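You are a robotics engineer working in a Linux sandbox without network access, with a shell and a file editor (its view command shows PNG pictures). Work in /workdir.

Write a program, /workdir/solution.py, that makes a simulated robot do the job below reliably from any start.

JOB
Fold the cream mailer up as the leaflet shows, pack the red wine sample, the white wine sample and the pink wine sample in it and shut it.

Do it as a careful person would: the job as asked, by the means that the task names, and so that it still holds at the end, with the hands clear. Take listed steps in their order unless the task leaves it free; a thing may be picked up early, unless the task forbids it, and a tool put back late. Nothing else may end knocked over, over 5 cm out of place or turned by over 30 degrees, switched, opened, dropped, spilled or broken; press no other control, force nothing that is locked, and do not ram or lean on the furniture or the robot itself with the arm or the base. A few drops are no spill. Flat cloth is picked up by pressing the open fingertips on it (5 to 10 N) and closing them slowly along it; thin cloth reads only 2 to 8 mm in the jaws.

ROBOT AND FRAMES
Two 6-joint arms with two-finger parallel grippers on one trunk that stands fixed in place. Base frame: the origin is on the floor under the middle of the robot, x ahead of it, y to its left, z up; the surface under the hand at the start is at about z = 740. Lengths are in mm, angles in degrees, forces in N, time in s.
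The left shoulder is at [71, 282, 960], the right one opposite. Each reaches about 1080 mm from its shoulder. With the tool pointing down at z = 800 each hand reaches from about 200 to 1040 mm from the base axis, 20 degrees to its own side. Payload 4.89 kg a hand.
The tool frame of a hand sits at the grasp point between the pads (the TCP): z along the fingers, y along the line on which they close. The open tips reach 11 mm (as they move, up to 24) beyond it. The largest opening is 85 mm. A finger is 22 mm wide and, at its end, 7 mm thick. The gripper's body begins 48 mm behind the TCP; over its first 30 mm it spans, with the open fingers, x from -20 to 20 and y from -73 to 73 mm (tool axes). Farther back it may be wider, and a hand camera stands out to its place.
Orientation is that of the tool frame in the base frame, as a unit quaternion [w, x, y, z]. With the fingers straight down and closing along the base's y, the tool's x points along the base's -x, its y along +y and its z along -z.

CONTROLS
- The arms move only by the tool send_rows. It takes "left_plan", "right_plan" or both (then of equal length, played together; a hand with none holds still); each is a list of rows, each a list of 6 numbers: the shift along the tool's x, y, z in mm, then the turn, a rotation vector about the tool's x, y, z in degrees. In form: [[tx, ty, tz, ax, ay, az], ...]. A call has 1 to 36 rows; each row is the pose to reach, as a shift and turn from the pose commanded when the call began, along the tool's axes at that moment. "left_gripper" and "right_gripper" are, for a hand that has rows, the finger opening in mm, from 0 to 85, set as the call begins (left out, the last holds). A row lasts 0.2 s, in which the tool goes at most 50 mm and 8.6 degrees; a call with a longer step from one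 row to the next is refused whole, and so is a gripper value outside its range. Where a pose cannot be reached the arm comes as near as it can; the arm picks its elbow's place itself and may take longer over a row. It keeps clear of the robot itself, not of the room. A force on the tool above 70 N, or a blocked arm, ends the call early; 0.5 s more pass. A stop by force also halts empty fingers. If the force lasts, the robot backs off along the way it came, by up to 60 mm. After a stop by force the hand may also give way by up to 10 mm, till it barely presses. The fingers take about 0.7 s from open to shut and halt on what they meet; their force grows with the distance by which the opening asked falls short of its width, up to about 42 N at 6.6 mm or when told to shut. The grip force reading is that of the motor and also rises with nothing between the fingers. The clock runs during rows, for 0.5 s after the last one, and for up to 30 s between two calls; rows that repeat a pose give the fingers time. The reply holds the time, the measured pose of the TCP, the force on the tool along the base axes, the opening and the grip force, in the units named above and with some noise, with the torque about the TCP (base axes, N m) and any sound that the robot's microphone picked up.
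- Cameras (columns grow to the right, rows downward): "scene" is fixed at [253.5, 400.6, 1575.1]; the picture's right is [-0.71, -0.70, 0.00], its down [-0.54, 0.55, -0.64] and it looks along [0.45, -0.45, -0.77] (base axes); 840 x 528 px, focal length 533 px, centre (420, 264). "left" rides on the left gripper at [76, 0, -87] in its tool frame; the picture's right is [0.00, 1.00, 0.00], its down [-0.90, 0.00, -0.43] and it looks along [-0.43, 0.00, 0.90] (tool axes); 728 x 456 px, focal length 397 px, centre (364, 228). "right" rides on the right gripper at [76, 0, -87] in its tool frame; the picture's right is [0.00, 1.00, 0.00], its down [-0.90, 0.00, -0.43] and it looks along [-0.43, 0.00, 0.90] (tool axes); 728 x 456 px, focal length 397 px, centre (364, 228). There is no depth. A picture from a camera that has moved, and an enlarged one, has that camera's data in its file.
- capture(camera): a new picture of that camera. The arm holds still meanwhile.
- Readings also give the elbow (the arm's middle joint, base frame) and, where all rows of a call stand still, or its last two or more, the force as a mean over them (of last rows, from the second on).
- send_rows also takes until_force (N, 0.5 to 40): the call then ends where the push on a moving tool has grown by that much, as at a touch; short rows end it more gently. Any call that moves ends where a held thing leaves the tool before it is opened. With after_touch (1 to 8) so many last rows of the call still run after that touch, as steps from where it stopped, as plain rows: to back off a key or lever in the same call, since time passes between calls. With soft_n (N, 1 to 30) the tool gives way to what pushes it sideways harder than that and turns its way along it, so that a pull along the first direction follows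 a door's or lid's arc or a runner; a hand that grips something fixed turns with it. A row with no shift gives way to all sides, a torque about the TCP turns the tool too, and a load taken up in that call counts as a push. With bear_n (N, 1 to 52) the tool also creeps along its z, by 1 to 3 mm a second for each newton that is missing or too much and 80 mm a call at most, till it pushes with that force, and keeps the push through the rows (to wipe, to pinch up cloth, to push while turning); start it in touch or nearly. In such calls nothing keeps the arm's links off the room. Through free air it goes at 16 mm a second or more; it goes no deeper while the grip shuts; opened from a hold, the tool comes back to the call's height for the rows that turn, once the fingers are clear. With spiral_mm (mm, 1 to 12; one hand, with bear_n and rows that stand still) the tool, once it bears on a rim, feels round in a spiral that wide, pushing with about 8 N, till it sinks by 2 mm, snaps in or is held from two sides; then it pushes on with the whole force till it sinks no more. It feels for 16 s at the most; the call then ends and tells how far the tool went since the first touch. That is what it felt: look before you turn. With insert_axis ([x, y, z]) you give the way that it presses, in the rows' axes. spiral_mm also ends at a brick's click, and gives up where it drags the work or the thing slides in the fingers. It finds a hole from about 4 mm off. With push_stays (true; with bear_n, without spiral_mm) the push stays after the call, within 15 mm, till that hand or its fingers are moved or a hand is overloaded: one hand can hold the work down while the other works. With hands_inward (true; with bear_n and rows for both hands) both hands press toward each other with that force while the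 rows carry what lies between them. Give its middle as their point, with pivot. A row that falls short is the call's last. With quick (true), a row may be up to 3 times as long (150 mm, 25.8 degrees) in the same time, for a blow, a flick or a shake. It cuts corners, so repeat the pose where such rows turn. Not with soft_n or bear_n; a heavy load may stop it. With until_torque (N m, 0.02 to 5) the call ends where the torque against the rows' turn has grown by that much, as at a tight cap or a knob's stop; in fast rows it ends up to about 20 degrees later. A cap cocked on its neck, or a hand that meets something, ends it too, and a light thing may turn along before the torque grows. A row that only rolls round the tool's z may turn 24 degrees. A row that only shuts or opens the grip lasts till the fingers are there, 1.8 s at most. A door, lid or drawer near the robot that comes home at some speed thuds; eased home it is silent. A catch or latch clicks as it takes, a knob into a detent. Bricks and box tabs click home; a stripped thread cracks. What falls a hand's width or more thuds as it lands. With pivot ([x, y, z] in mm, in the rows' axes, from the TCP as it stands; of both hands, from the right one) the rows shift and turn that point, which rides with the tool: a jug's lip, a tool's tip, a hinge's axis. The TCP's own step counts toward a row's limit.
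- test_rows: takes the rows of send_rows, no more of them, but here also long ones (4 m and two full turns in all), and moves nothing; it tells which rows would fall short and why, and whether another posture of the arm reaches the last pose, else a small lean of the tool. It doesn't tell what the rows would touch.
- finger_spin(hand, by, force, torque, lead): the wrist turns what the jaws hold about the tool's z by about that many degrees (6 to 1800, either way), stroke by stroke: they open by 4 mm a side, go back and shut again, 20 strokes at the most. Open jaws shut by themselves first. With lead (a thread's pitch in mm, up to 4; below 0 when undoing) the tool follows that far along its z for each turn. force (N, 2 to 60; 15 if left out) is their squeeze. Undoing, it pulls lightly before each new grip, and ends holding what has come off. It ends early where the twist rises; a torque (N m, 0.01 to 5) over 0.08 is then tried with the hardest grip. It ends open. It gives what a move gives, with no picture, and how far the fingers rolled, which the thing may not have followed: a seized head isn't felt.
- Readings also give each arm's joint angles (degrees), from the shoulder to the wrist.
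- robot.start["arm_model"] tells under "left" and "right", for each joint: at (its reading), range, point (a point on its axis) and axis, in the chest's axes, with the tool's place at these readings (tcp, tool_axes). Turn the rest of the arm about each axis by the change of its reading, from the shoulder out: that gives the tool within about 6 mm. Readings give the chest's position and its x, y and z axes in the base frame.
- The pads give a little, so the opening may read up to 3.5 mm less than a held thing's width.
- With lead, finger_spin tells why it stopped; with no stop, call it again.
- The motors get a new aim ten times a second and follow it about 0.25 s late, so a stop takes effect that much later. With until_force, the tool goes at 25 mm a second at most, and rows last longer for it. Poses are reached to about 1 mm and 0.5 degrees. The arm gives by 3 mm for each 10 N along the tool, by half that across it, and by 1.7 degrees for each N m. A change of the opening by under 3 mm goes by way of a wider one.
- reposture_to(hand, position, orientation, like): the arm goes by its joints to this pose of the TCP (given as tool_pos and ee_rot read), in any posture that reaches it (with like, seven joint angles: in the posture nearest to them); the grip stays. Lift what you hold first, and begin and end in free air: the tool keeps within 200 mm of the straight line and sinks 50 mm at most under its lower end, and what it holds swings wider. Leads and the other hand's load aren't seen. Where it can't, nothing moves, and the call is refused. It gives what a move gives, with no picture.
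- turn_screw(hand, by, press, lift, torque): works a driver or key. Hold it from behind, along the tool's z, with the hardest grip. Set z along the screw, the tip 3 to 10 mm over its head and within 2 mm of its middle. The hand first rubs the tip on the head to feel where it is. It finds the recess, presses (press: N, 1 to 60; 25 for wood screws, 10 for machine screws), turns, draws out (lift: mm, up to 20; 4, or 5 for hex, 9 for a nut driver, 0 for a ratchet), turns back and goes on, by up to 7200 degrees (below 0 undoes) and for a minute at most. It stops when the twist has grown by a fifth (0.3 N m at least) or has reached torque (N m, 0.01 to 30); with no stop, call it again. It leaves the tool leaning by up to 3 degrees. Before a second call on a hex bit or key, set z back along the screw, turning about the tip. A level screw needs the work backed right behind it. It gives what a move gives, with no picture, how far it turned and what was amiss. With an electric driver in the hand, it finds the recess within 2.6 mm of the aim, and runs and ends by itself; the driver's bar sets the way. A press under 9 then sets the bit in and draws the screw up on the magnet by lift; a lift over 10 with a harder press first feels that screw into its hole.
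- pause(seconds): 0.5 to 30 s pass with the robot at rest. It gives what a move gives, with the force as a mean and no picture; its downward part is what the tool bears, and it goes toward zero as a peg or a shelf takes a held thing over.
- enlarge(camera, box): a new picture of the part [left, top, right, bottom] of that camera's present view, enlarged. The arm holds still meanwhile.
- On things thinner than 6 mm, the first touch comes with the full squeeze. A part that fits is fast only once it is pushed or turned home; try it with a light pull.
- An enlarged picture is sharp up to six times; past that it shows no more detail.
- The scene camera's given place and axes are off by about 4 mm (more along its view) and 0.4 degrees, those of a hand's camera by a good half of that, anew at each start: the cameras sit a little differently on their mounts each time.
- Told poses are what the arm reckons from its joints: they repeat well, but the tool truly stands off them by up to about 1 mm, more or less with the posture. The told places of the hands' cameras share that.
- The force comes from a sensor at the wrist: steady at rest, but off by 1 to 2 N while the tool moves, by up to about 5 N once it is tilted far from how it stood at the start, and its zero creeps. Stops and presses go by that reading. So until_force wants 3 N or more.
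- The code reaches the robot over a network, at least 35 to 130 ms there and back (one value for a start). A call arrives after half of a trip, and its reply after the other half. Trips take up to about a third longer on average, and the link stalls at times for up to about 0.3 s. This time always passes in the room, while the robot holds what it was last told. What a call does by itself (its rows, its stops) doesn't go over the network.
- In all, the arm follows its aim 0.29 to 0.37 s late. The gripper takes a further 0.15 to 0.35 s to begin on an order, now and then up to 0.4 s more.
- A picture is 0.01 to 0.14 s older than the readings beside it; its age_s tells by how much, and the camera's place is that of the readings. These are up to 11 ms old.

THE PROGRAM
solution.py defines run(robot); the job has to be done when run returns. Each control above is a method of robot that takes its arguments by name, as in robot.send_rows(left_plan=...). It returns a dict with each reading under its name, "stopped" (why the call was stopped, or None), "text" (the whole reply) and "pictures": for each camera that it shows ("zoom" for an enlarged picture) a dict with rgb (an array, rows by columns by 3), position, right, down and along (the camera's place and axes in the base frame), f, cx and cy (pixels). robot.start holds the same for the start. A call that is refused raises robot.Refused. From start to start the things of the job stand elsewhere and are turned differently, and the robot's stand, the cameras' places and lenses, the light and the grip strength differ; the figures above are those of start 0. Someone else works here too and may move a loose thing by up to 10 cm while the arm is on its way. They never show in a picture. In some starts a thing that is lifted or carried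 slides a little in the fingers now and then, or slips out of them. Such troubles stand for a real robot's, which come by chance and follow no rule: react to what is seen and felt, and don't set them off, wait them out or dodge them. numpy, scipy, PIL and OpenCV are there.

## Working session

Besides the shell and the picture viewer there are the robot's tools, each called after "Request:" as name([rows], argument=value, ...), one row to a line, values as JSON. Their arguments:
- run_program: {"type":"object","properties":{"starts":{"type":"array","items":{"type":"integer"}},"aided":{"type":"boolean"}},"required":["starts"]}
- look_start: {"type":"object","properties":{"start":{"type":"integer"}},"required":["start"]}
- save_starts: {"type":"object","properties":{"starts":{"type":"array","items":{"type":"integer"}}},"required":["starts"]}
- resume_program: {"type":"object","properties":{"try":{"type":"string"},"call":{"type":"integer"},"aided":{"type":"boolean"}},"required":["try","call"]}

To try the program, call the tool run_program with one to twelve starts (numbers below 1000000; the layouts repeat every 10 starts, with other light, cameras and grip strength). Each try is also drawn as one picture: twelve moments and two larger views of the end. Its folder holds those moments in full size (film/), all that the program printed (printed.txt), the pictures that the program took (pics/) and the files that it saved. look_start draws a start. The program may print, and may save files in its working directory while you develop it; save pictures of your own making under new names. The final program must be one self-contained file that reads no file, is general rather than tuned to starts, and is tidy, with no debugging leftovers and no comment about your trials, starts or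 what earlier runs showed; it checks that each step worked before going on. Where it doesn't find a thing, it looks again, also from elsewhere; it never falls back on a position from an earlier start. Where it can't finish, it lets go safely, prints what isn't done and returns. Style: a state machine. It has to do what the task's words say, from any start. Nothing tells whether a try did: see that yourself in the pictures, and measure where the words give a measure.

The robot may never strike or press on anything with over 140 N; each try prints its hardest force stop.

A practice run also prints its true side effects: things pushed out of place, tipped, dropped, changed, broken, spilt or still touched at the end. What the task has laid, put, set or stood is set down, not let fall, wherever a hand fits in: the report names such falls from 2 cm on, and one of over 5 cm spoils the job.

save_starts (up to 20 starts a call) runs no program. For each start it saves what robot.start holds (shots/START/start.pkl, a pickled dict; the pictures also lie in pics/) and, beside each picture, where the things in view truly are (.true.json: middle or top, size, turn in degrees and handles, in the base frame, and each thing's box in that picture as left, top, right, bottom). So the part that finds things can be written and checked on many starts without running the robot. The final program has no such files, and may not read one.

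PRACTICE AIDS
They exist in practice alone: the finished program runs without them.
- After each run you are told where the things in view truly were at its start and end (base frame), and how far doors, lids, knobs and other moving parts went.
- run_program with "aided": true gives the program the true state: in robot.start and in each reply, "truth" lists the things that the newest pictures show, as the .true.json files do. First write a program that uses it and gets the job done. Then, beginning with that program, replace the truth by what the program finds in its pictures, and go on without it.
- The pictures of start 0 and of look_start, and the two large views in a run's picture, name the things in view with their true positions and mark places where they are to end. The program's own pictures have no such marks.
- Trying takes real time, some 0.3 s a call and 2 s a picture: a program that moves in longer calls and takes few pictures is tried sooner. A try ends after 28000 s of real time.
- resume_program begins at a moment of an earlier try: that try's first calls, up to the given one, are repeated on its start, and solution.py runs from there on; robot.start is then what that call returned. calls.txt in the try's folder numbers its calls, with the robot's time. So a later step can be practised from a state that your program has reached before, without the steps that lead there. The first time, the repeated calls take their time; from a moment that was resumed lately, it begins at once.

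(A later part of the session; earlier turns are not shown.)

```bash
cd /workdir/dev; cat core.py eyes.py
```

```text
import re
from collections import Counter

import cv2
import numpy as np
from scipy import ndimage
from scipy.optimize import least_squares
from scipy.spatial import KDTree
from scipy.spatial.transform import Rotation

X, Y, Z = np.eye(3)
LEFT, RIGHT = -1, 1
NAME = {LEFT: 'left', RIGHT: 'right'}
TABLE = 740.0
inv = np.linalg.inv


def vec(*a):
    return np.array(a, float)


def unit(v):
    v = np.asarray(v, float)
    return v / np.linalg.norm(v)


def sind(a):
    return np.sin(np.radians(a))


def cosd(a):
    return np.cos(np.radians(a))


def turn(axis, degrees):
    return Rotation.from_rotvec(unit(axis) * np.radians(degrees)).as_matrix()


def pose(position, rotation=np.eye(3)):
    matrix = np.eye(4)
    matrix[:3, :3], matrix[:3, 3] = rotation, position
    return matrix


def apply(matrix, points):
    return np.asarray(points, float) @ matrix[:3, :3].T + matrix[:3, 3]


def axes(z, x):
    """Tool axes with the fingers along z and the camera as nearly toward x as can be."""
    z = unit(z)
    x = unit(np.asarray(x, float) - z * np.dot(x, z))
    return np.c_[x, np.cross(z, x), z]


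def tip_length(gap):
    """How far the fingertips stand beyond the TCP at this opening."""
    return np.sqrt(57.5 ** 2 - (gap / 2 - 5.5) ** 2) - 33.0


def blend(a, b, share, tip=vec(0, 0, 20)):
    """A pose between a and b, such that the point `tip` keeps to a straight line."""
    step = Rotation.from_matrix(a[:3, :3].T @ b[:3, :3]).as_rotvec() * share
    rotation = a[:3, :3] @ Rotation.from_rotvec(step).as_matrix()
    return pose(apply(a, tip) * (1 - share) + apply(b, tip) * share - rotation @ tip, rotation)


def apart(a, b):
    """Distance (mm) and angle (degrees) between two poses."""
    return (np.linalg.norm(a[:3, 3] - b[:3, 3]),
            np.degrees(Rotation.from_matrix(a[:3, :3].T @ b[:3, :3]).magnitude()))


def heading_of(matrix):
    return np.degrees(np.arctan2(matrix[1, 0], matrix[0, 0]))


class Setback(Exception):
    """A step did not come out as it should."""


def require(condition, trouble):
    if not condition:
        raise Setback(trouble)


# ---------------------------------------------------------------- the arms

class Arms:
    """Plays lists of tool poses (base frame) on one or both arms."""

    def __init__(self, robot):
        self.robot = robot
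        self.reply = robot.start
        self.carrying = None
        self.pressing = set()
        self.aim = {side: self.measured(side) for side in NAME}

    def read(self, side, what):
        return np.asarray(self.reply[f'{NAME[side]}_{what}'], float)

    def gap(self, side):
        return min(float(self.read(side, 'finger_gap')), 85)

    def measured(self, side):
        w, x, y, z = self.read(side, 'ee_rot')
        return pose(self.read(side, 'tool_pos'), Rotation.from_quat([x, y, z, w]).as_matrix())

    def steps(self, paths, speed):
        """Cuts the paths into rows of at most `speed` mm; waypoints are passed together."""
        now = {side: self.aim[side] for side in paths}
        rows = {side: [] for side in paths}
        for i in range(max(map(len, paths.values()))):
            goal = {side: path[min(i, len(path) - 1)] for side, path in paths.items()}
            gaps = np.array([apart(now[side], goal[side]) for side in paths])
            count = max(1, int(np.ceil((gaps / (speed, 8.0)).max() - 1e-6)))
            for side in paths:
                rows[side] += [blend(now[side], goal[side], (k + 1) / count) for k in range(count)]
            now = goal
        return rows

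    def plan(self, side, poses):
        moves = [inv(self.aim[side]) @ p for p in poses]
        return {NAME[side] + '_plan': [np.r_[m[:3, 3], Rotation.from_matrix(m[:3, :3]).as_rotvec(degrees=True)].tolist()
                                       for m in moves]}

    def reaches(self, side, path):
        return 'every row is in reach' in self.robot.test_rows(**self.plan(side, path))['text']

    def send(self, **call):
        self.reply = self.robot.send_rows(**call)

    def play(self, paths, grips=None, speed=42, rest=0, **options):
        """Runs the paths, and stands still for `rest` rows. Tells whether a touch that was asked for ended them."""
        rows = {side: r + r[-1:] * rest for side, r in self.steps(paths, speed).items()}
        while any(rows.values()):
            call = {NAME[side] + '_gripper': float(gap) for side, gap in (grips or {}).items()}
            for side in rows:
                call.update(self.plan(side, rows[side][:36]))
            self.send(**call, **options)
            grips, stop, text = None, self.reply['stopped'] or '', self.reply['text']
            for side in rows:
                exact = not stop and 'out of reach' not in text and 'bear_n' not in options
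                self.aim[side] = rows[side][:36][-1] if exact else self.measured(side)
            if 'left the tool' in stop and not self.carrying:
                # Fingers that spring back from a press read as a lost hold: go on from there.
                row = int(re.search(r'in row (\d+)', text).group(1))
                rows = self.steps({side: r[min(row, len(r) - 1):] for side, r in rows.items()}, speed)
            elif 'as was asked' in stop:
                return True
            else:
                require(not stop, f'a move was stopped: {stop}')
                require('out of reach' not in text, 'a pose was out of reach')
                rows = {side: r[36:] for side, r in rows.items()}
        return False

    def move(self, side, path, grip=None, **options):
        return self.play({side: path}, None if grip is None else {side: grip}, **options)

    def shifted(self, side, shift):
        return pose(shift) @ self.aim[side]

    def press(self, side, force):
        """Bears straight down with this force, and keeps it up till the hand is moved again."""
        down = (self.aim[side][:3, :3].T @ -Z).tolist()
        self.pressing.add(side)
        self.move(side, [self.aim[side]] * 8, bear_n=force, insert_axis=down, push_stays=True)

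    def unpress(self, side, lift=20):
        """Lifts a pressing hand clear. Its commanded pose lay deeper than the measured one, so that is read anew."""
        self.pressing.discard(side)
        self.move(side, [self.shifted(side, lift * Z)], speed=10)
        self.aim[side] = self.measured(side)


# ---------------------------------------------------------------- what the things look like

HALF_WIDTH, HALF_LENGTH, WALL = 58.5, 103.2, 65.2   # creases of the mailer's floor; height of a wall
SKIN = 1.5                                          # half the card's thickness


class Shape:
    """Flat convex sheets, each given as {name: (parent, outline)}; its first edge is the crease to its parent."""

    def __init__(self, sheets, skin):
        self.skin, self.creases, self.borders = skin, {}, []
        rim, outward, owner = [], [], []
        for index, (name, (parent, outline)) in enumerate(sheets.items()):
            corners = np.c_[outline, np.full(len(outline), skin)]
            normals = []
            for a, b in zip(corners, np.roll(corners, -1, axis=0)):
                normal = unit(np.cross(b - a, Z))
                normals.append(normal * np.sign(normal @ (a - corners.mean(0))))
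                count = max(1, round(np.linalg.norm(b - a) / 6))
                rim += [a + (b - a) * (k + 0.5) / count for k in range(count)]
                outward += normals[-1:] * count
                owner += [index] * count
            self.creases[name] = parent, corners[0], np.cross(Z, normals[0])
            self.borders.append((np.array(normals), np.sum(normals * corners, axis=1)))
        self.rim, self.outward, self.owner = map(np.array, (rim, outward, owner))


def mailer_shape():
    """The flat blank: u across it, v from the front wall toward the lid."""
    def across(*half):
        return [(-half[0][0], half[0][1]), *half, *[(-u, v) for u, v in half[:0:-1]]]

    def strip(u0, v0, u1, v1):
        return [(u0, -v0), (u0, v0), (u1, v1), (u1, -v1)]
    sheets = {'floor': (None, across((HALF_LENGTH, -HALF_WIDTH), (HALF_LENGTH, HALF_WIDTH))),
              'front wall': ('floor', across((100, -HALF_WIDTH), (100, -123.7))),
              'back wall': ('floor', across((100, HALF_WIDTH), (100, 123.7))),
              'lid': ('back wall', across((93, 123.7), (93, 237))),
              'tuck flap': ('lid', across((88.5, 237), (88.5, 279), (82, 292), (69, 297.5)))}
    ear = [(100, 122), (100, 61.5), (151, 61.5), (155, 66), (155, 106), (130, 120)]
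    wing = [(92, 231), (92, 126), (101, 127), (111, 131), (121, 138), (141, 161), (149, 174), (149, 211)]
    for side, name in NAME.items():
        for part, parent, outline in (('front ear', 'front wall', np.multiply(ear, (1, -1))),
                                      ('back ear', 'back wall', ear),
                                      ('wing', 'lid', wing),
                                      ('outer wall', 'floor', strip(HALF_LENGTH, 60, 168.3, 60)),
                                      ('wall top', f'{name} outer wall', strip(168.3, 56.7, 175.1, 56.7)),
                                      ('inner wall', f'{name} wall top', strip(175.1, 56.4, 239, 53.5))):
            sheets[f'{name} {part}'] = parent, np.multiply(outline, (side, 1))
    return Shape(sheets, SKIN)


MAILER = mailer_shape()
BOTTLE = Shape({'body': (None, [(-22, -47.5), (22, -47.5), (22.5, 15), (18.5, 24), (9, 28.5), (-9, 28.5), (-18.5, 24), (-22.5, 15)]),
                'cap': ('body', [(-3, 28.5), (3, 28.5), (6, 46), (-6, 46)])}, 8.5)


class Thing:
    """A shape somewhere on the table, with its creases bent by these angles."""

    def __init__(self, shape, place, angles=()):
        self.shape, self.place, self.angles = shape, place, dict(angles)
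        frames = {}
        for name, (parent, point, axis) in shape.creases.items():
            frames[name] = frames[parent] if parent else place
            if self.angles.get(name):
                rotation = turn(axis, self.angles[name])
                frames[name] = frames[name] @ pose(point - rotation @ point, rotation)
        self.frames = np.array(list(frames.values()))

    def changed(self, move=(0, 0, 0), angles=()):
        """The thing after a move (x, y, turn) and with some other angles."""
        place = pose(self.place[:3, 3] + (move[0], move[1], 0), turn(Z, move[2]) @ self.place[:3, :3])
        return Thing(self.shape, place, {**self.angles, **dict(angles)})

    def rim(self, step=0):
        frames = self.frames[self.shape.owner]
        return np.einsum('nij,nj->ni', frames[:, :3, :3], self.shape.rim + step) + frames[:, :3, 3]

    def distance(self, origin, rays):
        """How far each ray goes till it meets the thing."""
        nearest = np.full(len(rays), np.inf)
        for frame, (normals, limits) in zip(self.frames, self.shape.borders):
            start, ways = apply(inv(frame), origin), rays @ frame[:3, :3]
            far = (self.shape.skin - start[2]) / np.where(abs(ways[:, 2]) < 1e-6, 1e-6, ways[:, 2])
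            hit = (far > 0) & ((start + far[:, None] * ways) @ normals.T <= limits).all(1)
            nearest[hit] = np.minimum(nearest, far)[hit]
        return nearest


# ---------------------------------------------------------------- finding them in pictures

class View:
    """A picture of a hand's camera. The table is green; card and bottles are warm; the hand's own fingers are left out."""

    def __init__(self, side, picture, tool, gap):
        self.side = side
        self.camera = self.told = pose(picture['position'], axes(picture['along'], picture['right']))
        self.focal, self.centre = picture['f'], vec(picture['cx'], picture['cy']) - 0.5
        self.rgb = cv2.GaussianBlur(np.asarray(picture['rgb'], np.float32), (0, 0), 0.9)
        self.clear = np.ones(self.rgb.shape[:2], np.float32)
        for way in (-1, 1):
            for link in (((0, -2), (0, 14), (45, -2), (45, 20)), ((38, -2), (45, 34), (85, -gap / 2), (85, 30))):
                corners = [(x, way * (gap / 2 + y), tip_length(gap) + 1 - back) for x in (-13, 13) for back, y in link]
                cv2.fillConvexPoly(self.clear, cv2.convexHull(np.int32(self.project(apply(tool, corners)))), 0)
        red, green, blue = cv2.split(self.rgb)
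        self.green = self.clear * np.clip(0.5 + (0.89 * green - red) / (0.12 * green + 4), 0, 1) * (blue < green)
        self.warm = self.clear * (red > 0.92 * green) * (red - 0.75 * green > 11)
        reddish = (red > 1.18 * green + 4) & (blue > 0.65 * green)
        yellow = (blue < 0.7 * green - 4) & (red < 1.35 * green)
        self.wine = self.warm * (reddish | yellow)

    def project(self, points):
        local = apply(inv(self.camera), points)
        return self.centre + self.focal * local[..., :2] / np.maximum(local[..., 2:], 10)

    def rays(self, pixels):
        ways = np.c_[pixels - self.centre, np.full(len(pixels), self.focal)] @ self.camera[:3, :3].T
        return ways / np.linalg.norm(ways, axis=1, keepdims=True)

    @staticmethod
    def sample(layer, pixels):
        """The layer's values at these pixels; 0 outside the picture."""
        return ndimage.map_coordinates(layer, np.moveaxis(pixels[..., ::-1], -1, 0), order=1)


class Trace:
    """Where a view should show the rim of a thing."""

    def __init__(self, view, thing):
        self.view, shape = view, thing.shape
        self.points = thing.rim()
        pixels = view.project(self.points)
        towards = lambda step: view.project(thing.rim(step)) - pixels
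        normals = towards(np.cross(Z, shape.outward))[:, ::-1] * (1, -1)
        normals *= (np.sign(np.sum(normals * towards(shape.outward), axis=1)) / (np.hypot(*normals.T) + 1e-9))[:, None]
        self.normals = normals
        self.pixels = pixels + normals * abs(np.sum(normals * towards(shape.skin * Z), axis=1))[:, None]
        eye = view.camera[:3, 3]
        self.depth = np.linalg.norm(self.points - eye, axis=1)
        framed = (abs(pixels - view.centre) < view.centre - 4).all(1)
        self.seen = framed & (thing.distance(eye, view.rays(pixels)) > self.depth - 4)
        self.outline = self.seen & np.isinf(thing.distance(eye, view.rays(self.pixels + 5 * normals)))

    def across(self, layer, steps):
        return self.view.sample(layer, self.pixels[:, None] + np.asarray(steps)[:, None] * self.normals[:, None])

    def edges(self, reach):
        """Which points of the outline have a step from warm to green within reach, and how far out it lies."""
        steps = np.arange(-reach - 4, reach + 5)
        green, warm = self.across(self.view.green, steps), self.across(self.view.warm, steps)
        rise = np.maximum(green[:, 3:-1] - green[:, 1:-3], 0)
        merit = rise[:, 2:-2] * warm[:, :-8] * green[:, 7:-1] / (1 + (steps[4:-4] / reach) ** 2)
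        weights = np.take_along_axis(rise, merit.argmax(1)[:, None] + np.arange(5), axis=1)
        offsets = steps[4:-4][merit.argmax(1)] + weights @ np.arange(-2, 3) / (weights.sum(1) + 1e-6)
        return self.outline & (merit.max(1) > 0.15), offsets


def support(thing, views):
    """How well the views bear the thing's outline out; under 20 it isn't there."""
    total = 0
    for view in views:
        trace = Trace(view, thing)
        found, offsets = trace.edges(8)
        close = found & (abs(offsets - 0.7) < 1.3 + 1.6 * view.focal / trace.depth)
        wrong = trace.outline & ~close & (found | (trace.across(view.green, [-6])[:, 0] > 0.5))
        total += close.sum() - wrong.sum()
    return total


def search(thing, views, span, step, turns):
    """The best of all moves on a grid: warm just inside the outline, green just outside."""
    line = np.arange(-span, span + 1, step)
    shifts = np.stack(np.meshgrid(line, line, 0), axis=-1).reshape(-1, 1, 3)
    middle, score = thing.place[:3, 3], np.zeros((len(turns), len(shifts)))
    for k, angle in enumerate(turns):
        for view in views:
            trace = Trace(view, thing.changed((0, 0, angle)))
            chosen = np.flatnonzero(trace.outline)[::1 + step // 5]
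            pixels, depth = trace.pixels[chosen], trace.depth[chosen, None]
            aside = trace.normals[chosen] * 0.7 * step * view.focal / depth
            inner, outer = (view.project(view.camera[:3, 3] + depth * view.rays(pixels + s * aside) + shifts) for s in (-1, 1))
            score[k] += (view.sample(view.warm, inner) * view.sample(view.green, outer) - 0.5 * view.sample(view.green, inner)).sum(1)
    k, best = np.unravel_index(score.argmax(), score.shape)
    return thing.changed((*shifts[best, 0, :2], turns[k]))


def fit(thing, views, free=(), mounts=None):
    """Moves the thing, and bends its free creases, till its outline lies on the edges in the views.

    Its unknowns: x, y, turn, the pixels by which blur swells the outline, the creases and, with mounts (a dict
    in which they are noted), how each camera sits on its hand."""
    sides = list(NAME) if mounts is not None else []
    spread = np.r_[30, 30, 8, 1, [6] * len(free), [2.5, 2.5, 2.5, 0.25, 0.25, 0.25] * len(sides)]

    def varied(change):
        for side, c in zip(sides, change[4 + len(free):].reshape(-1, 6)):
            mounts[side] = pose(c[:3], Rotation.from_rotvec(c[3:], degrees=True).as_matrix())
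            for view in views:
                if view.side == side:
                    view.camera = view.told @ mounts[side]
        return thing.changed(change, {name: thing.angles.get(name, 0) + c for name, c in zip(free, change[4:])})

    def misfit(change, marks):
        rim = varied(change).rim()
        gaps = [np.sum((view.project(rim[found]) - goal) * normals, axis=1) for view, found, goal, normals in marks]
        return np.r_[np.concatenate(gaps) + change[3], 2 * change / spread]
    change = np.zeros(len(spread))
    for reach in (20, 12, 7, 4, 3):
        marks = []
        for view in views:
            trace = Trace(view, varied(change))
            found, offsets = trace.edges(reach)
            goal = view.project(trace.points) + offsets[:, None] * trace.normals
            marks.append((view, found, goal[found], trace.normals[found]))
        change = least_squares(misfit, change, args=(marks,), loss='cauchy', f_scale=reach / 3, x_scale=spread, max_nfev=6).x
    return varied(change)


class Chart:
    """A level plane as the views show it, in cells."""
    CELL = 4

    def __init__(self, views, height=0):
        self.views = views
        self.points = np.stack(np.meshgrid(np.arange(400, 1300, self.CELL), np.arange(-800, 800, self.CELL),
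                                           TABLE + height, indexing='ij'), axis=-1)[:, :, 0]

    def layer(self, name):
        return np.max([view.sample(getattr(view, name), view.project(self.points)) for view in self.views], axis=0)

    def share(self, name, outer, inner=-1):
        """For each cell, which share of the ring round it is of this colour."""
        reach = outer // self.CELL
        radius = np.hypot(*np.mgrid[-reach:reach + 1, -reach:reach + 1]) * self.CELL
        ring = np.float32((radius > inner) & (radius <= outer))
        return cv2.filter2D(self.layer(name), -1, ring / ring.sum(), borderType=cv2.BORDER_CONSTANT)


def table_edge(views, y):
    """The x at which the green begins, near this y."""
    x, y = np.meshgrid(np.arange(450.0, 800.0), np.arange(y - 450, y + 450, 6), indexing='ij')
    points = np.stack([x, y, np.full(x.shape, TABLE)], axis=-1)
    rise = sum(np.diff(view.sample(view.green, view.project(points)), axis=0).sum(1) for view in views)
    return x[ndimage.gaussian_filter1d(rise, 1.5).argmax(), 0] + 0.5


def wine_of(bottle, views):
    """Tells a bottle by the colour of its shoulder beside the white of its label."""
    def colour(view, along):
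        points = apply(bottle.place, [(u, along + v, 17) for u in range(-12, 13, 3) for v in (-2, 0, 2)])
        return np.median([view.sample(layer, view.project(points)) for layer in cv2.split(view.rgb)], axis=1) + 1
    view = max(views, key=lambda view: support(bottle, [view]))
    red, green, blue = colour(view, 21) / colour(view, -8)
    if blue < 0.82 * green:
        return 'white'
    if red > 1.14 * green:
        return 'red' if red < 0.62 else 'pink'


def find_bottles(views, edge):
    """The bottles that lie on the table in these views, by their wine."""
    chart, bottles = Chart(views, 12), {}
    score = chart.share('wine', 40) * chart.share('green', 80, 60) * (chart.points[..., 0] > edge + 15)
    for _ in range(6):
        if score.max() < 0.06:
            break
        middle = chart.points.reshape(-1, 3)[score.argmax()]
        score[np.linalg.norm(chart.points - middle, axis=-1) < 55] = 0
        bottle = search(Thing(BOTTLE, pose((*middle[:2], TABLE))), views, 28, 4, range(0, 360, 12))
        ways = [fit(Thing(BOTTLE, bottle.place @ way), views) for way in (np.eye(4), pose((0, -18, 0), turn(Z, 180)))]
        bottle = max(ways, key=lambda way: support(way, views))
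        if support(bottle, views) >= 20 and wine_of(bottle, views):
            bottles.setdefault(wine_of(bottle, views), bottle)
    return bottles
```

```bash
cd /workdir/dev; cat bench.py st.py
```

```text
# ---------------------------------------------------------------- the work place

def tilted(elevation, heading):
    """A way of pointing: `elevation` below level, `heading` from +v toward -u."""
    return vec(-sind(heading) * cosd(elevation), cosd(heading) * cosd(elevation), -sind(elevation))


class Bench:
    """The arms, and what is known of the table. Places on the mailer are (u, v, height) from the middle of its floor."""

    def __init__(self, robot):
        self.arms = Arms(robot)
        self.mounts = {side: np.eye(4) for side in NAME}
        self.mailer = self.edge = self.room = None
        self.bottles = {}
        self.views = []

    @property
    def box(self):
        return self.mailer.place

    def at(self, side, point, z, x, gap=0, corner=(0, 0)):
        """The tool pose that puts the fingertips at a point of the box; written for the right hand."""
        mirror = vec(side, 1, 1)
        rotation = axes(mirror * z, mirror * x)
        tip = vec(corner[0], side * corner[1], tip_length(gap))
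        return self.box @ pose(mirror * point - rotation @ tip, rotation)

    def touch(self, side, point, way, z, x):
        """The pose in which the shut fingers' leading corner is at `point` when they push along `way`."""
        along = axes(z, x).T @ unit(way)
        return self.at(side, point, z, x, 0, np.clip(3 * along[:2], -1, 1) * (11, 7))

    def watching(self, side, shift=0):
        """Clear of the box, with the camera on it."""
        return self.at(side, vec(190 + shift, -30 - shift, 310 + shift), tilted(72, 66), tilted(0, 246))

    def view(self, side):
        a = self.arms
        picture = a.robot.capture(camera=NAME[side])['pictures'][NAME[side]]
        view = View(side, picture, a.measured(side), a.gap(side))
        view.camera = view.told @ self.mounts[side]
        return view

    def overview(self, shift=0):
        """Pictures of the whole table, with the hands turned this way and that."""
        views = []
        for x, y, height, roll in ((630, 330, 350, 0), (750, 270, 290, 70), (660, 230, 280, -45)):
            self.arms.play({side: [pose((x + shift, -side * (y + shift), TABLE + height + shift), axes(-Z, turn(Z, side * roll) @ -X))]
                            for side in NAME}, {side: 0 for side in NAME}, rest=1)
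            views += [self.view(side) for side in NAME]
        return views

    def locate(self, views, expected):
        """The mailer as the views show it: its creases may be as expected, as they were, or between."""
        before = self.mailer.angles
        guesses = [self.mailer.changed(angles={name: share * angle + (1 - share) * before.get(name, 0)
                                               for name, angle in expected.items()}) for share in (1, 0.5, 0)[:1 + 2 * bool(expected)]]
        guesses.append(search(guesses[0], views, 120, 12, range(-30, 31, 5)))
        free = [name for name in guesses[0].angles if 'ear' not in name and 'top' not in name]
        return max((fit(guess, views, free) for guess in guesses), key=lambda found: support(found, views))

    def observe(self, expected=None, sides=(LEFT, RIGHT)):
        """Takes these hands up to look at the mailer; failing that, from farther off."""
        for shift in (0, 50):
            self.arms.play({side: [self.watching(side, shift)] for side in sides}, {side: 0 for side in sides}, rest=1)
            self.views = [self.view(side) for side in sides]
            found = self.locate(self.views, expected or {})
            if support(found, self.views) >= 20:
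                self.mailer = found
                return
        raise Setback('the mailer is not to be seen')

    def confirm(self, *sides):
        """A last look from where the hands are, just before they touch the mailer."""
        require(support(self.mailer, [self.view(side) for side in sides]) > -10, 'the mailer has been moved')

    def angle(self, name, side=None):
        return self.mailer.angles.get(f'{NAME[side]} {name}' if side else name, 0)

    def withdraw(self):
        """Sets down what is carried, lets go of the card and takes both hands up."""
        a = self.arms
        if a.carrying and a.gap(a.carrying) > 30:
            side, a.carrying = a.carrying, None
            a.move(side, [a.shifted(side, (TABLE + 12 - a.aim[side][2, 3]) * Z)], until_force=6)
            a.move(side, [a.aim[side]], grip=56, rest=3)
        a.carrying = None
        for side in list(a.pressing):
            a.unpress(side)
        for side in NAME:
            if a.aim[side][2, 3] < TABLE + 290:
                if 1.5 < a.gap(side) < 30:
                    a.move(side, [a.aim[side]], grip=34, rest=3)
                back = a.aim[side] @ pose((0, 0, -80))
                a.move(side, [back, pose(max(0, TABLE + 300 - back[2, 3]) * Z) @ back], speed=25)


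# ---------------------------------------------------------------- bringing the blank to the table's edge

OVERHANG = 28.0                                     # from the table's edge to the middle of the floor
MIDDLE = vec(0, 50, 0)                              # of the flat blank
TRAILING_EDGES = ((88.5, 258, -1, 0), (205, -55, 0, 1), (-205, 55, 0, -1), (-155, -86, 1, 0), (149, 192, -1, 0), (115, -121, 0, 1))


class Placing(Bench):
    def sliding(self, side, points):
        """How many of these points an upright fingertip can follow at table height, without running into the table's edge."""
        beyond = points[:, 0] - self.edge
        near = np.hypot(points[:, 0] - 60, points[:, 1] + side * 420) < 905
        climbing = np.r_[abs(beyond[0]) < 20, (np.diff(beyond) > 0) & (beyond[1:] > -20) & (beyond[:-1] < 15)]
        return int(np.cumprod(near & ~climbing).sum())

    def feel_table(self, side, low):
        """Lowers a fingertip to the table; gives the height at which it slides with a light push."""
        a = self.arms
        if low[0, 3] < self.edge:
            a.move(side, [low])
            return -5
        a.move(side, [low], speed=2, until_force=3)
        return a.measured(side)[2, 3] - tip_length(0) - TABLE - 0.5

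    def route(self, goal):
        return [blend(self.box, goal, share, MIDDLE) for share in np.linspace(0, 1, 9)]

    def swept(self, goal):
        """Points that the blank's rim may pass on its way, turned first or on the way."""
        turned = pose(apply(self.box, MIDDLE), goal[:3, :3]) @ pose(-MIDDLE)
        legs = [(self.box, goal)] if self.can_pull(goal) else [(self.box, goal), (self.box, turned), (turned, goal)]
        return np.vstack([Thing(MAILER, blend(*leg, share, MIDDLE)).rim() for leg in legs for share in np.linspace(0, 1, 20)])

    def can_pull(self, goal):
        nooks = np.array([[apply(p, (side * 165, 70, 0)) for side in NAME] for p in self.route(goal)])
        forward = np.einsum('psk,pk->ps', nooks[:-1] - nooks[1:], [p[:3, 1] for p in self.route(goal)[1:]])
        return forward.min() > -0.1 and all(self.sliding(s, nooks[:, i]) == len(nooks) for i, s in enumerate(NAME))

    def pull_blank(self, goal):
        """Pulls the flat blank to the goal with a fingertip in the nook behind each side wall."""
        a = self.arms

        def finger(side, blank, room, height):
            return blank @ pose([side * (162 + room), 71 + room, height + tip_length(0)], axes(-Z, -Y))
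        a.play({s: [finger(s, self.box, 7, 60)] for s in NAME}, {LEFT: 0, RIGHT: 0}, rest=1)
        self.confirm(LEFT, RIGHT)
        a.play({s: [finger(s, self.box, 7, 6)] for s in NAME}, speed=25)
        level = {s: self.feel_table(s, finger(s, self.box, 7, -5)) for s in NAME}
        a.play({s: [finger(s, p, 0.7, level[s]) for p in self.route(goal)] for s in NAME}, speed=16, rest=1)
        a.play({s: [finger(s, goal, 6, 3), finger(s, goal, 6, 130)] for s in NAME})
        self.mailer = Thing(MAILER, goal)

    def turn_blank(self, degrees):
        """Pins the blank's middle with one hand and pushes an edge round it with the other."""
        a = self.arms
        sense = np.sign(degrees)
        spun = [self.box @ pose(MIDDLE) @ pose((0, 0, 0), turn(Z, t)) @ pose(-MIDDLE)
                for t in np.linspace(0, degrees, int(abs(degrees) / 4) + 2)]

        def stroke(side, point, way):
            tips = np.array([apply(p, point - 15 * way) for p in spun])
            aside = np.cumprod(side * (apply(self.box, MIDDLE) - tips)[:, 1] > 100).sum()
            return spun[:min(aside, self.sliding(side, tips))]
        edges = [(vec(sense * u, v, 0), vec(sense * du, dv, 0)) for u, v, du, dv in TRAILING_EDGES]
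        side, point, way = max(((s, *e) for s in NAME for e in edges), key=lambda c: len(stroke(*c)))
        poses = stroke(side, point, way)
        require(len(poses) > 1, 'no edge of the blank can be pushed round')
        x = max((X, -X, Y, -Y), key=lambda d: -(poses[len(poses) // 2][:3, :3] @ d)[0])
        half = 11 if abs(x @ way) > 0.5 else 7
        finger = lambda blank, room, height: blank @ pose(point - way * (half + room) + (height + tip_length(0)) * Z, axes(-Z, x))
        slant = vec(0, -side * 0.4, -1)
        pin = lambda height: pose(apply(self.box, MIDDLE) + (height + 4) * Z - tip_length(0) * unit(slant), axes(slant, -X))
        a.play({side: [finger(self.box, 10, 60)], -side: [pin(60)]}, {LEFT: 0, RIGHT: 0}, rest=1)
        self.confirm(LEFT, RIGHT)
        a.play({side: [finger(self.box, 10, 6)], -side: [pin(7)]}, speed=25)
        a.press(-side, 14)
        level = self.feel_table(side, finger(self.box, 10, -5))
        a.move(side, [finger(p, 0, level) for p in poses], speed=18, rest=1)
        a.unpress(-side)
        a.play({side: [finger(poses[-1], 8, 4), finger(poses[-1], 8, 130)], -side: [pin(15), pin(130)]})
        self.mailer = Thing(MAILER, poses[-1])

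    def overhangs(self):
        """Whether a finger can get under the front of both side walls, while the floor's middle is well on the table."""
        corners = apply(self.box, [(-208, 0, 0), (0, 0, 0), (208, 0, 0)])[:, 0] - self.edge
        return corners.max() < 40 and corners[1] > 21 and abs(heading_of(self.box) + 90) < 5

    def shove(self, goal):
        """Pushes the mailer straight to or from the table's edge by the rims of its flat side walls."""
        a = self.arms
        way = 1 if goal[0, 3] > self.box[0, 3] else -1

        def finger(side, blank, room, height):
            return blank @ pose([side * 215, -way * (62 + room), height + tip_length(0)], axes(-Z, side * X))
        a.play({s: [finger(s, self.box, 8, 130), finger(s, self.box, 8, 6)] for s in NAME}, {LEFT: 0, RIGHT: 0})
        level = {s: self.feel_table(s, finger(s, self.box, 8, -5)) for s in NAME}
        a.play({s: [finger(s, p, 0, level[s]) for p in self.route(goal)] for s in NAME}, speed=10, rest=1)
        a.play({s: [finger(s, goal, 6, 3), finger(s, goal, 6, 130)] for s in NAME})
        self.mailer = Thing(MAILER, goal, self.mailer.angles)


# ---------------------------------------------------------------- folding the box

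def swing(angle, radius):
    """Where the outer face of a panel is, `radius` from its crease: (outward, up)."""
    return vec(radius * cosd(angle) + SKIN * sind(angle), SKIN + radius * sind(angle) - SKIN * cosd(angle))


class Folding(Bench):
    def hold_floor(self, side, lengthwise=False):
        if lengthwise:
            gap, hold = 50, lambda h: self.at(side, vec(30, 19, h), -Z, -Y, 50)
        else:
            gap, hold = 32, lambda h: self.at(side, vec(42, 0, h), tilted(72, 90), X, 32, (11, 0))
        self.arms.move(side, [hold(130)], grip=gap, rest=1)
        self.confirm(-side)
        self.arms.move(side, [hold(8)])
        self.arms.press(side, 26)

    def let_go(self, side):
        a = self.arms
        a.unpress(side)
        a.move(side, [a.shifted(side, 140 * Z)])

    def under_front(self, u, out, up, elevation=35, heading=12, angle=0):
        return self.touch(LEFT, vec(u, -out, up), vec(0, sind(angle), cosd(angle)), tilted(elevation, heading), -Z)

    def loosen_back(self):
        a = self.arms
        hold = lambda h: self.at(RIGHT, vec(15, 84, h), -Z, -Y, 80)
        lift = lambda angle: self.under_front(35, *(swing(angle, 165) - (HALF_WIDTH, 0)), angle=angle)
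        a.play({RIGHT: [hold(120), hold(8)],
                LEFT: [self.under_front(80, 145, 60, 55, 20), self.under_front(35, 145, -18)]}, {LEFT: 0, RIGHT: 80})
        a.press(RIGHT, 26)
        a.move(LEFT, [lift(-7)] + [lift(t) for t in range(0, 61, 5)], speed=18)
        a.move(LEFT, [lift(t) for t in range(50, 9, -10)] + [self.under_front(35, 145, 20)])

    def behind_lid(self, angle, radius=130, u=122, elevation=None, heading=None):
        """The right fingertip on the outside of the back wall or lid, when these stand at this angle."""
        out, up = swing(angle, radius)
        roll = min(angle, 90)
        way = tilted(elevation or 25 + max(0, angle - 50) / 3, heading or 90 + max(0, angle - 40) / 3)
        return self.touch(RIGHT, vec(u, HALF_WIDTH + out, up), vec(0, -sind(angle), cosd(angle)), way,
                          vec(0, -sind(roll), cosd(roll)))

    def back_wall(self):
        a, push = self.arms, self.behind_lid
        hold = lambda v, h: self.at(LEFT, vec(5, v, h), tilted(38, 0), -Z, 70, (11, 0))
        low = lambda t, u=80: push(t, 55, u, 42 + max(0, t - 100) / 4, 105 - max(0, t - 100) / 3)
        aside = self.at(RIGHT, vec(200, 130, 160), tilted(50, 80), -Y)
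        a.unpress(RIGHT)
        a.play({RIGHT: [a.shifted(RIGHT, 130 * Z), aside],
                LEFT: [self.under_front(20, 140, 110), hold(-8, 70)]}, {LEFT: 70})
        a.move(LEFT, [hold(-8, 8)], speed=15)
        a.press(LEFT, 30)
        a.move(RIGHT, [push(30, u=200), push(10, u=175), push(10)], grip=0, speed=30)
        a.move(RIGHT, [push(t) for t in range(20, 101, 10)] + [push(100, 130, 80, 42, 110), low(98)], speed=20)
        a.move(RIGHT, [low(t) for t in (106, 114, 122, 130, 136, 140)], speed=12, rest=1)
        a.move(RIGHT, [low(t) for t in (120, 100, 80, 65)] + [low(65, 200), aside], speed=25)
        a.unpress(LEFT)
        a.move(LEFT, [hold(-40, 60), self.under_front(100, 110, 150, 55, 20)])

    def before_front(self, angle):
        out, up = swing(angle, 51)
        share = max(0, angle - 40) / 100
        return self.under_front(60, HALF_WIDTH + out, up, 35 + 17 * share, 12 + 18 * share, angle)

    def front_wall(self):
        a, push = self.arms, self.before_front
        self.hold_floor(RIGHT, lengthwise=True)
        a.move(LEFT, [self.under_front(120, 145, 90, 55, 20), self.under_front(60, 145, -18)])
        a.move(LEFT, [push(t) for t in [-18, *range(0, 141, 10), 142]], speed=15, rest=1)
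        a.move(LEFT, [push(t) for t in (120, 100, 80, 60)] + [self.under_front(140, 100, 110, 55, 50)])
        self.let_go(RIGHT)

    def ears(self, side):
        a = self.arms
        self.hold_floor(-side)
        for end in (-1, 1):
            def push(angle, radius=43, rise=0):
                out, inward = swing(angle, radius) - (0, SKIN)
                lean, height = 68, np.interp(angle, (0, 90), (33, 21))
                v = HALF_WIDTH + height * cosd(lean) - inward * sind(lean)
                up = SKIN + height * sind(lean) + inward * cosd(lean)
                normal = vec(-sind(angle), -end * cosd(angle), 0)
                heading = 90 + end * np.interp(angle, (0, 60, 150), (12, 0, -18))
                return self.touch(side, vec(100 + out, end * v, up + rise), normal, tilted(35, heading), -Y)
            start = [push(-20, 110, 60), push(-20, 100), push(-20)]
            a.move(side, start, grip=0)
            a.move(side, [push(t) for t in range(0, 161, 10)], speed=10, rest=1)
            a.move(side, [push(t) for t in (130, 100, 70)] + [push(50, 60), self.at(side, vec(200, 0, 90), tilted(35, 90), -Y)])
        self.let_go(-side)

    def outer_wall(self, side):
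        a = self.arms

        def push(angle, v=min(-40, self.edge - apply(self.box, (side * 208, 0, 0))[0] - 9)):
            out, up = swing(angle, 105)
            return self.touch(side, vec(HALF_LENGTH + out, v, up), vec(-sind(angle), 0, cosd(angle)), tilted(35, 15), -Z)
        self.hold_floor(-side)
        a.move(side, [self.at(side, vec(215, -85, 70), tilted(55, 20), -Y), push(-9, -75), push(-9)], grip=0)
        a.move(side, [push(t) for t in range(0, 97, 8)], speed=15, rest=1)
        a.move(side, [push(t) for t in (80, 60, 40, 30)] + [push(30, -80), self.at(side, vec(260, -90, 150), tilted(55, 20), -Y)])
        self.let_go(-side)

    def stand_walls(self, side):
        """Bears on the top edges of two ears and draws them together: that stands the front and back walls upright."""
        a = self.arms
        over = lambda height, gap: self.at(side, vec(np.interp(gap, (18, 78), (98, 105)), 0, height), -Z, X, gap)
        a.move(side, [over(140, 78)], grip=78, rest=1)
        self.confirm(-side)
        a.move(side, [over(76, 78)])
        a.move(side, [over(66, 78)], speed=4)
        for gap, height in ((66, 63), (54, 60), (42, 57), (30, 53), (18, 49.5)):
            a.move(side, [over(height, gap)], grip=gap, rest=1)
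        require(a.read(side, 'force')[2] > 4, 'the ears were not felt under the fingers')

    def inner_finger(self, side, u, up, elevation=90, gap=52):
        """The pose in which the inner finger's pad edge is at (u, up)."""
        return self.at(side, vec(u, 0, up), tilted(elevation, 90), -Y, gap, (0, gap / 2))

    def roll_wall(self, side):
        a = self.arms
        finger = lambda *place: self.inner_finger(side, *place)

        def rising(angle):
            out, up = swing(angle, 115) + 7 * vec(sind(angle), -cosd(angle))
            return finger(HALF_LENGTH + out, up, 35)

        def over(angle):
            radius = 46
            return finger(HALF_LENGTH - radius * sind(angle) + 9 * cosd(angle),
                          WALL + SKIN + radius * cosd(angle) + 2 * sind(angle), 35 + 55 * angle / 90)
        a.move(side, [finger(275, 130, 35), finger(255, 75, 35), rising(31)], grip=52)
        a.move(side, [rising(t) for t in range(36, 91, 9)] + [over(t) for t in range(0, 91, 10)], speed=12)
        a.move(side, [finger(57, 55), finger(57, 28)], speed=6)

    def lock_wall(self, side):
        a = self.arms
        for gap, u, up in ((44, 60, 21), (36, 68, 14), (28, 75, 10), (18, 84, 9), (0, 94.5, 9)):
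            a.move(side, [self.inner_finger(side, u, up, 90, max(gap, 10))], grip=gap, rest=2)
        require(6 < a.gap(side) < 13, f'the {NAME[side]} inner wall did not go into its slots')

    def carry_box(self, goal):
        a = self.arms
        move = goal @ inv(self.box)
        a.play({s: [a.shifted(s, 4 * Z), pose(4 * Z) @ move @ a.aim[s], move @ a.aim[s]] for s in NAME}, speed=20, rest=1)
        self.mailer = Thing(MAILER, goal, self.mailer.angles)

    def seat_walls(self):
        a = self.arms
        top = lambda height, gap=0: {s: [self.at(s, vec(98, 0, height), -Z, -Y, gap)] for s in NAME}
        a.play(top(10, 30), {s: 30 for s in NAME}, rest=3)
        a.play(top(85, 30))
        a.play(top(73), {s: 0 for s in NAME}, rest=3)
        a.play(top(63.5), speed=2, rest=2)
        a.play(top(150))
```

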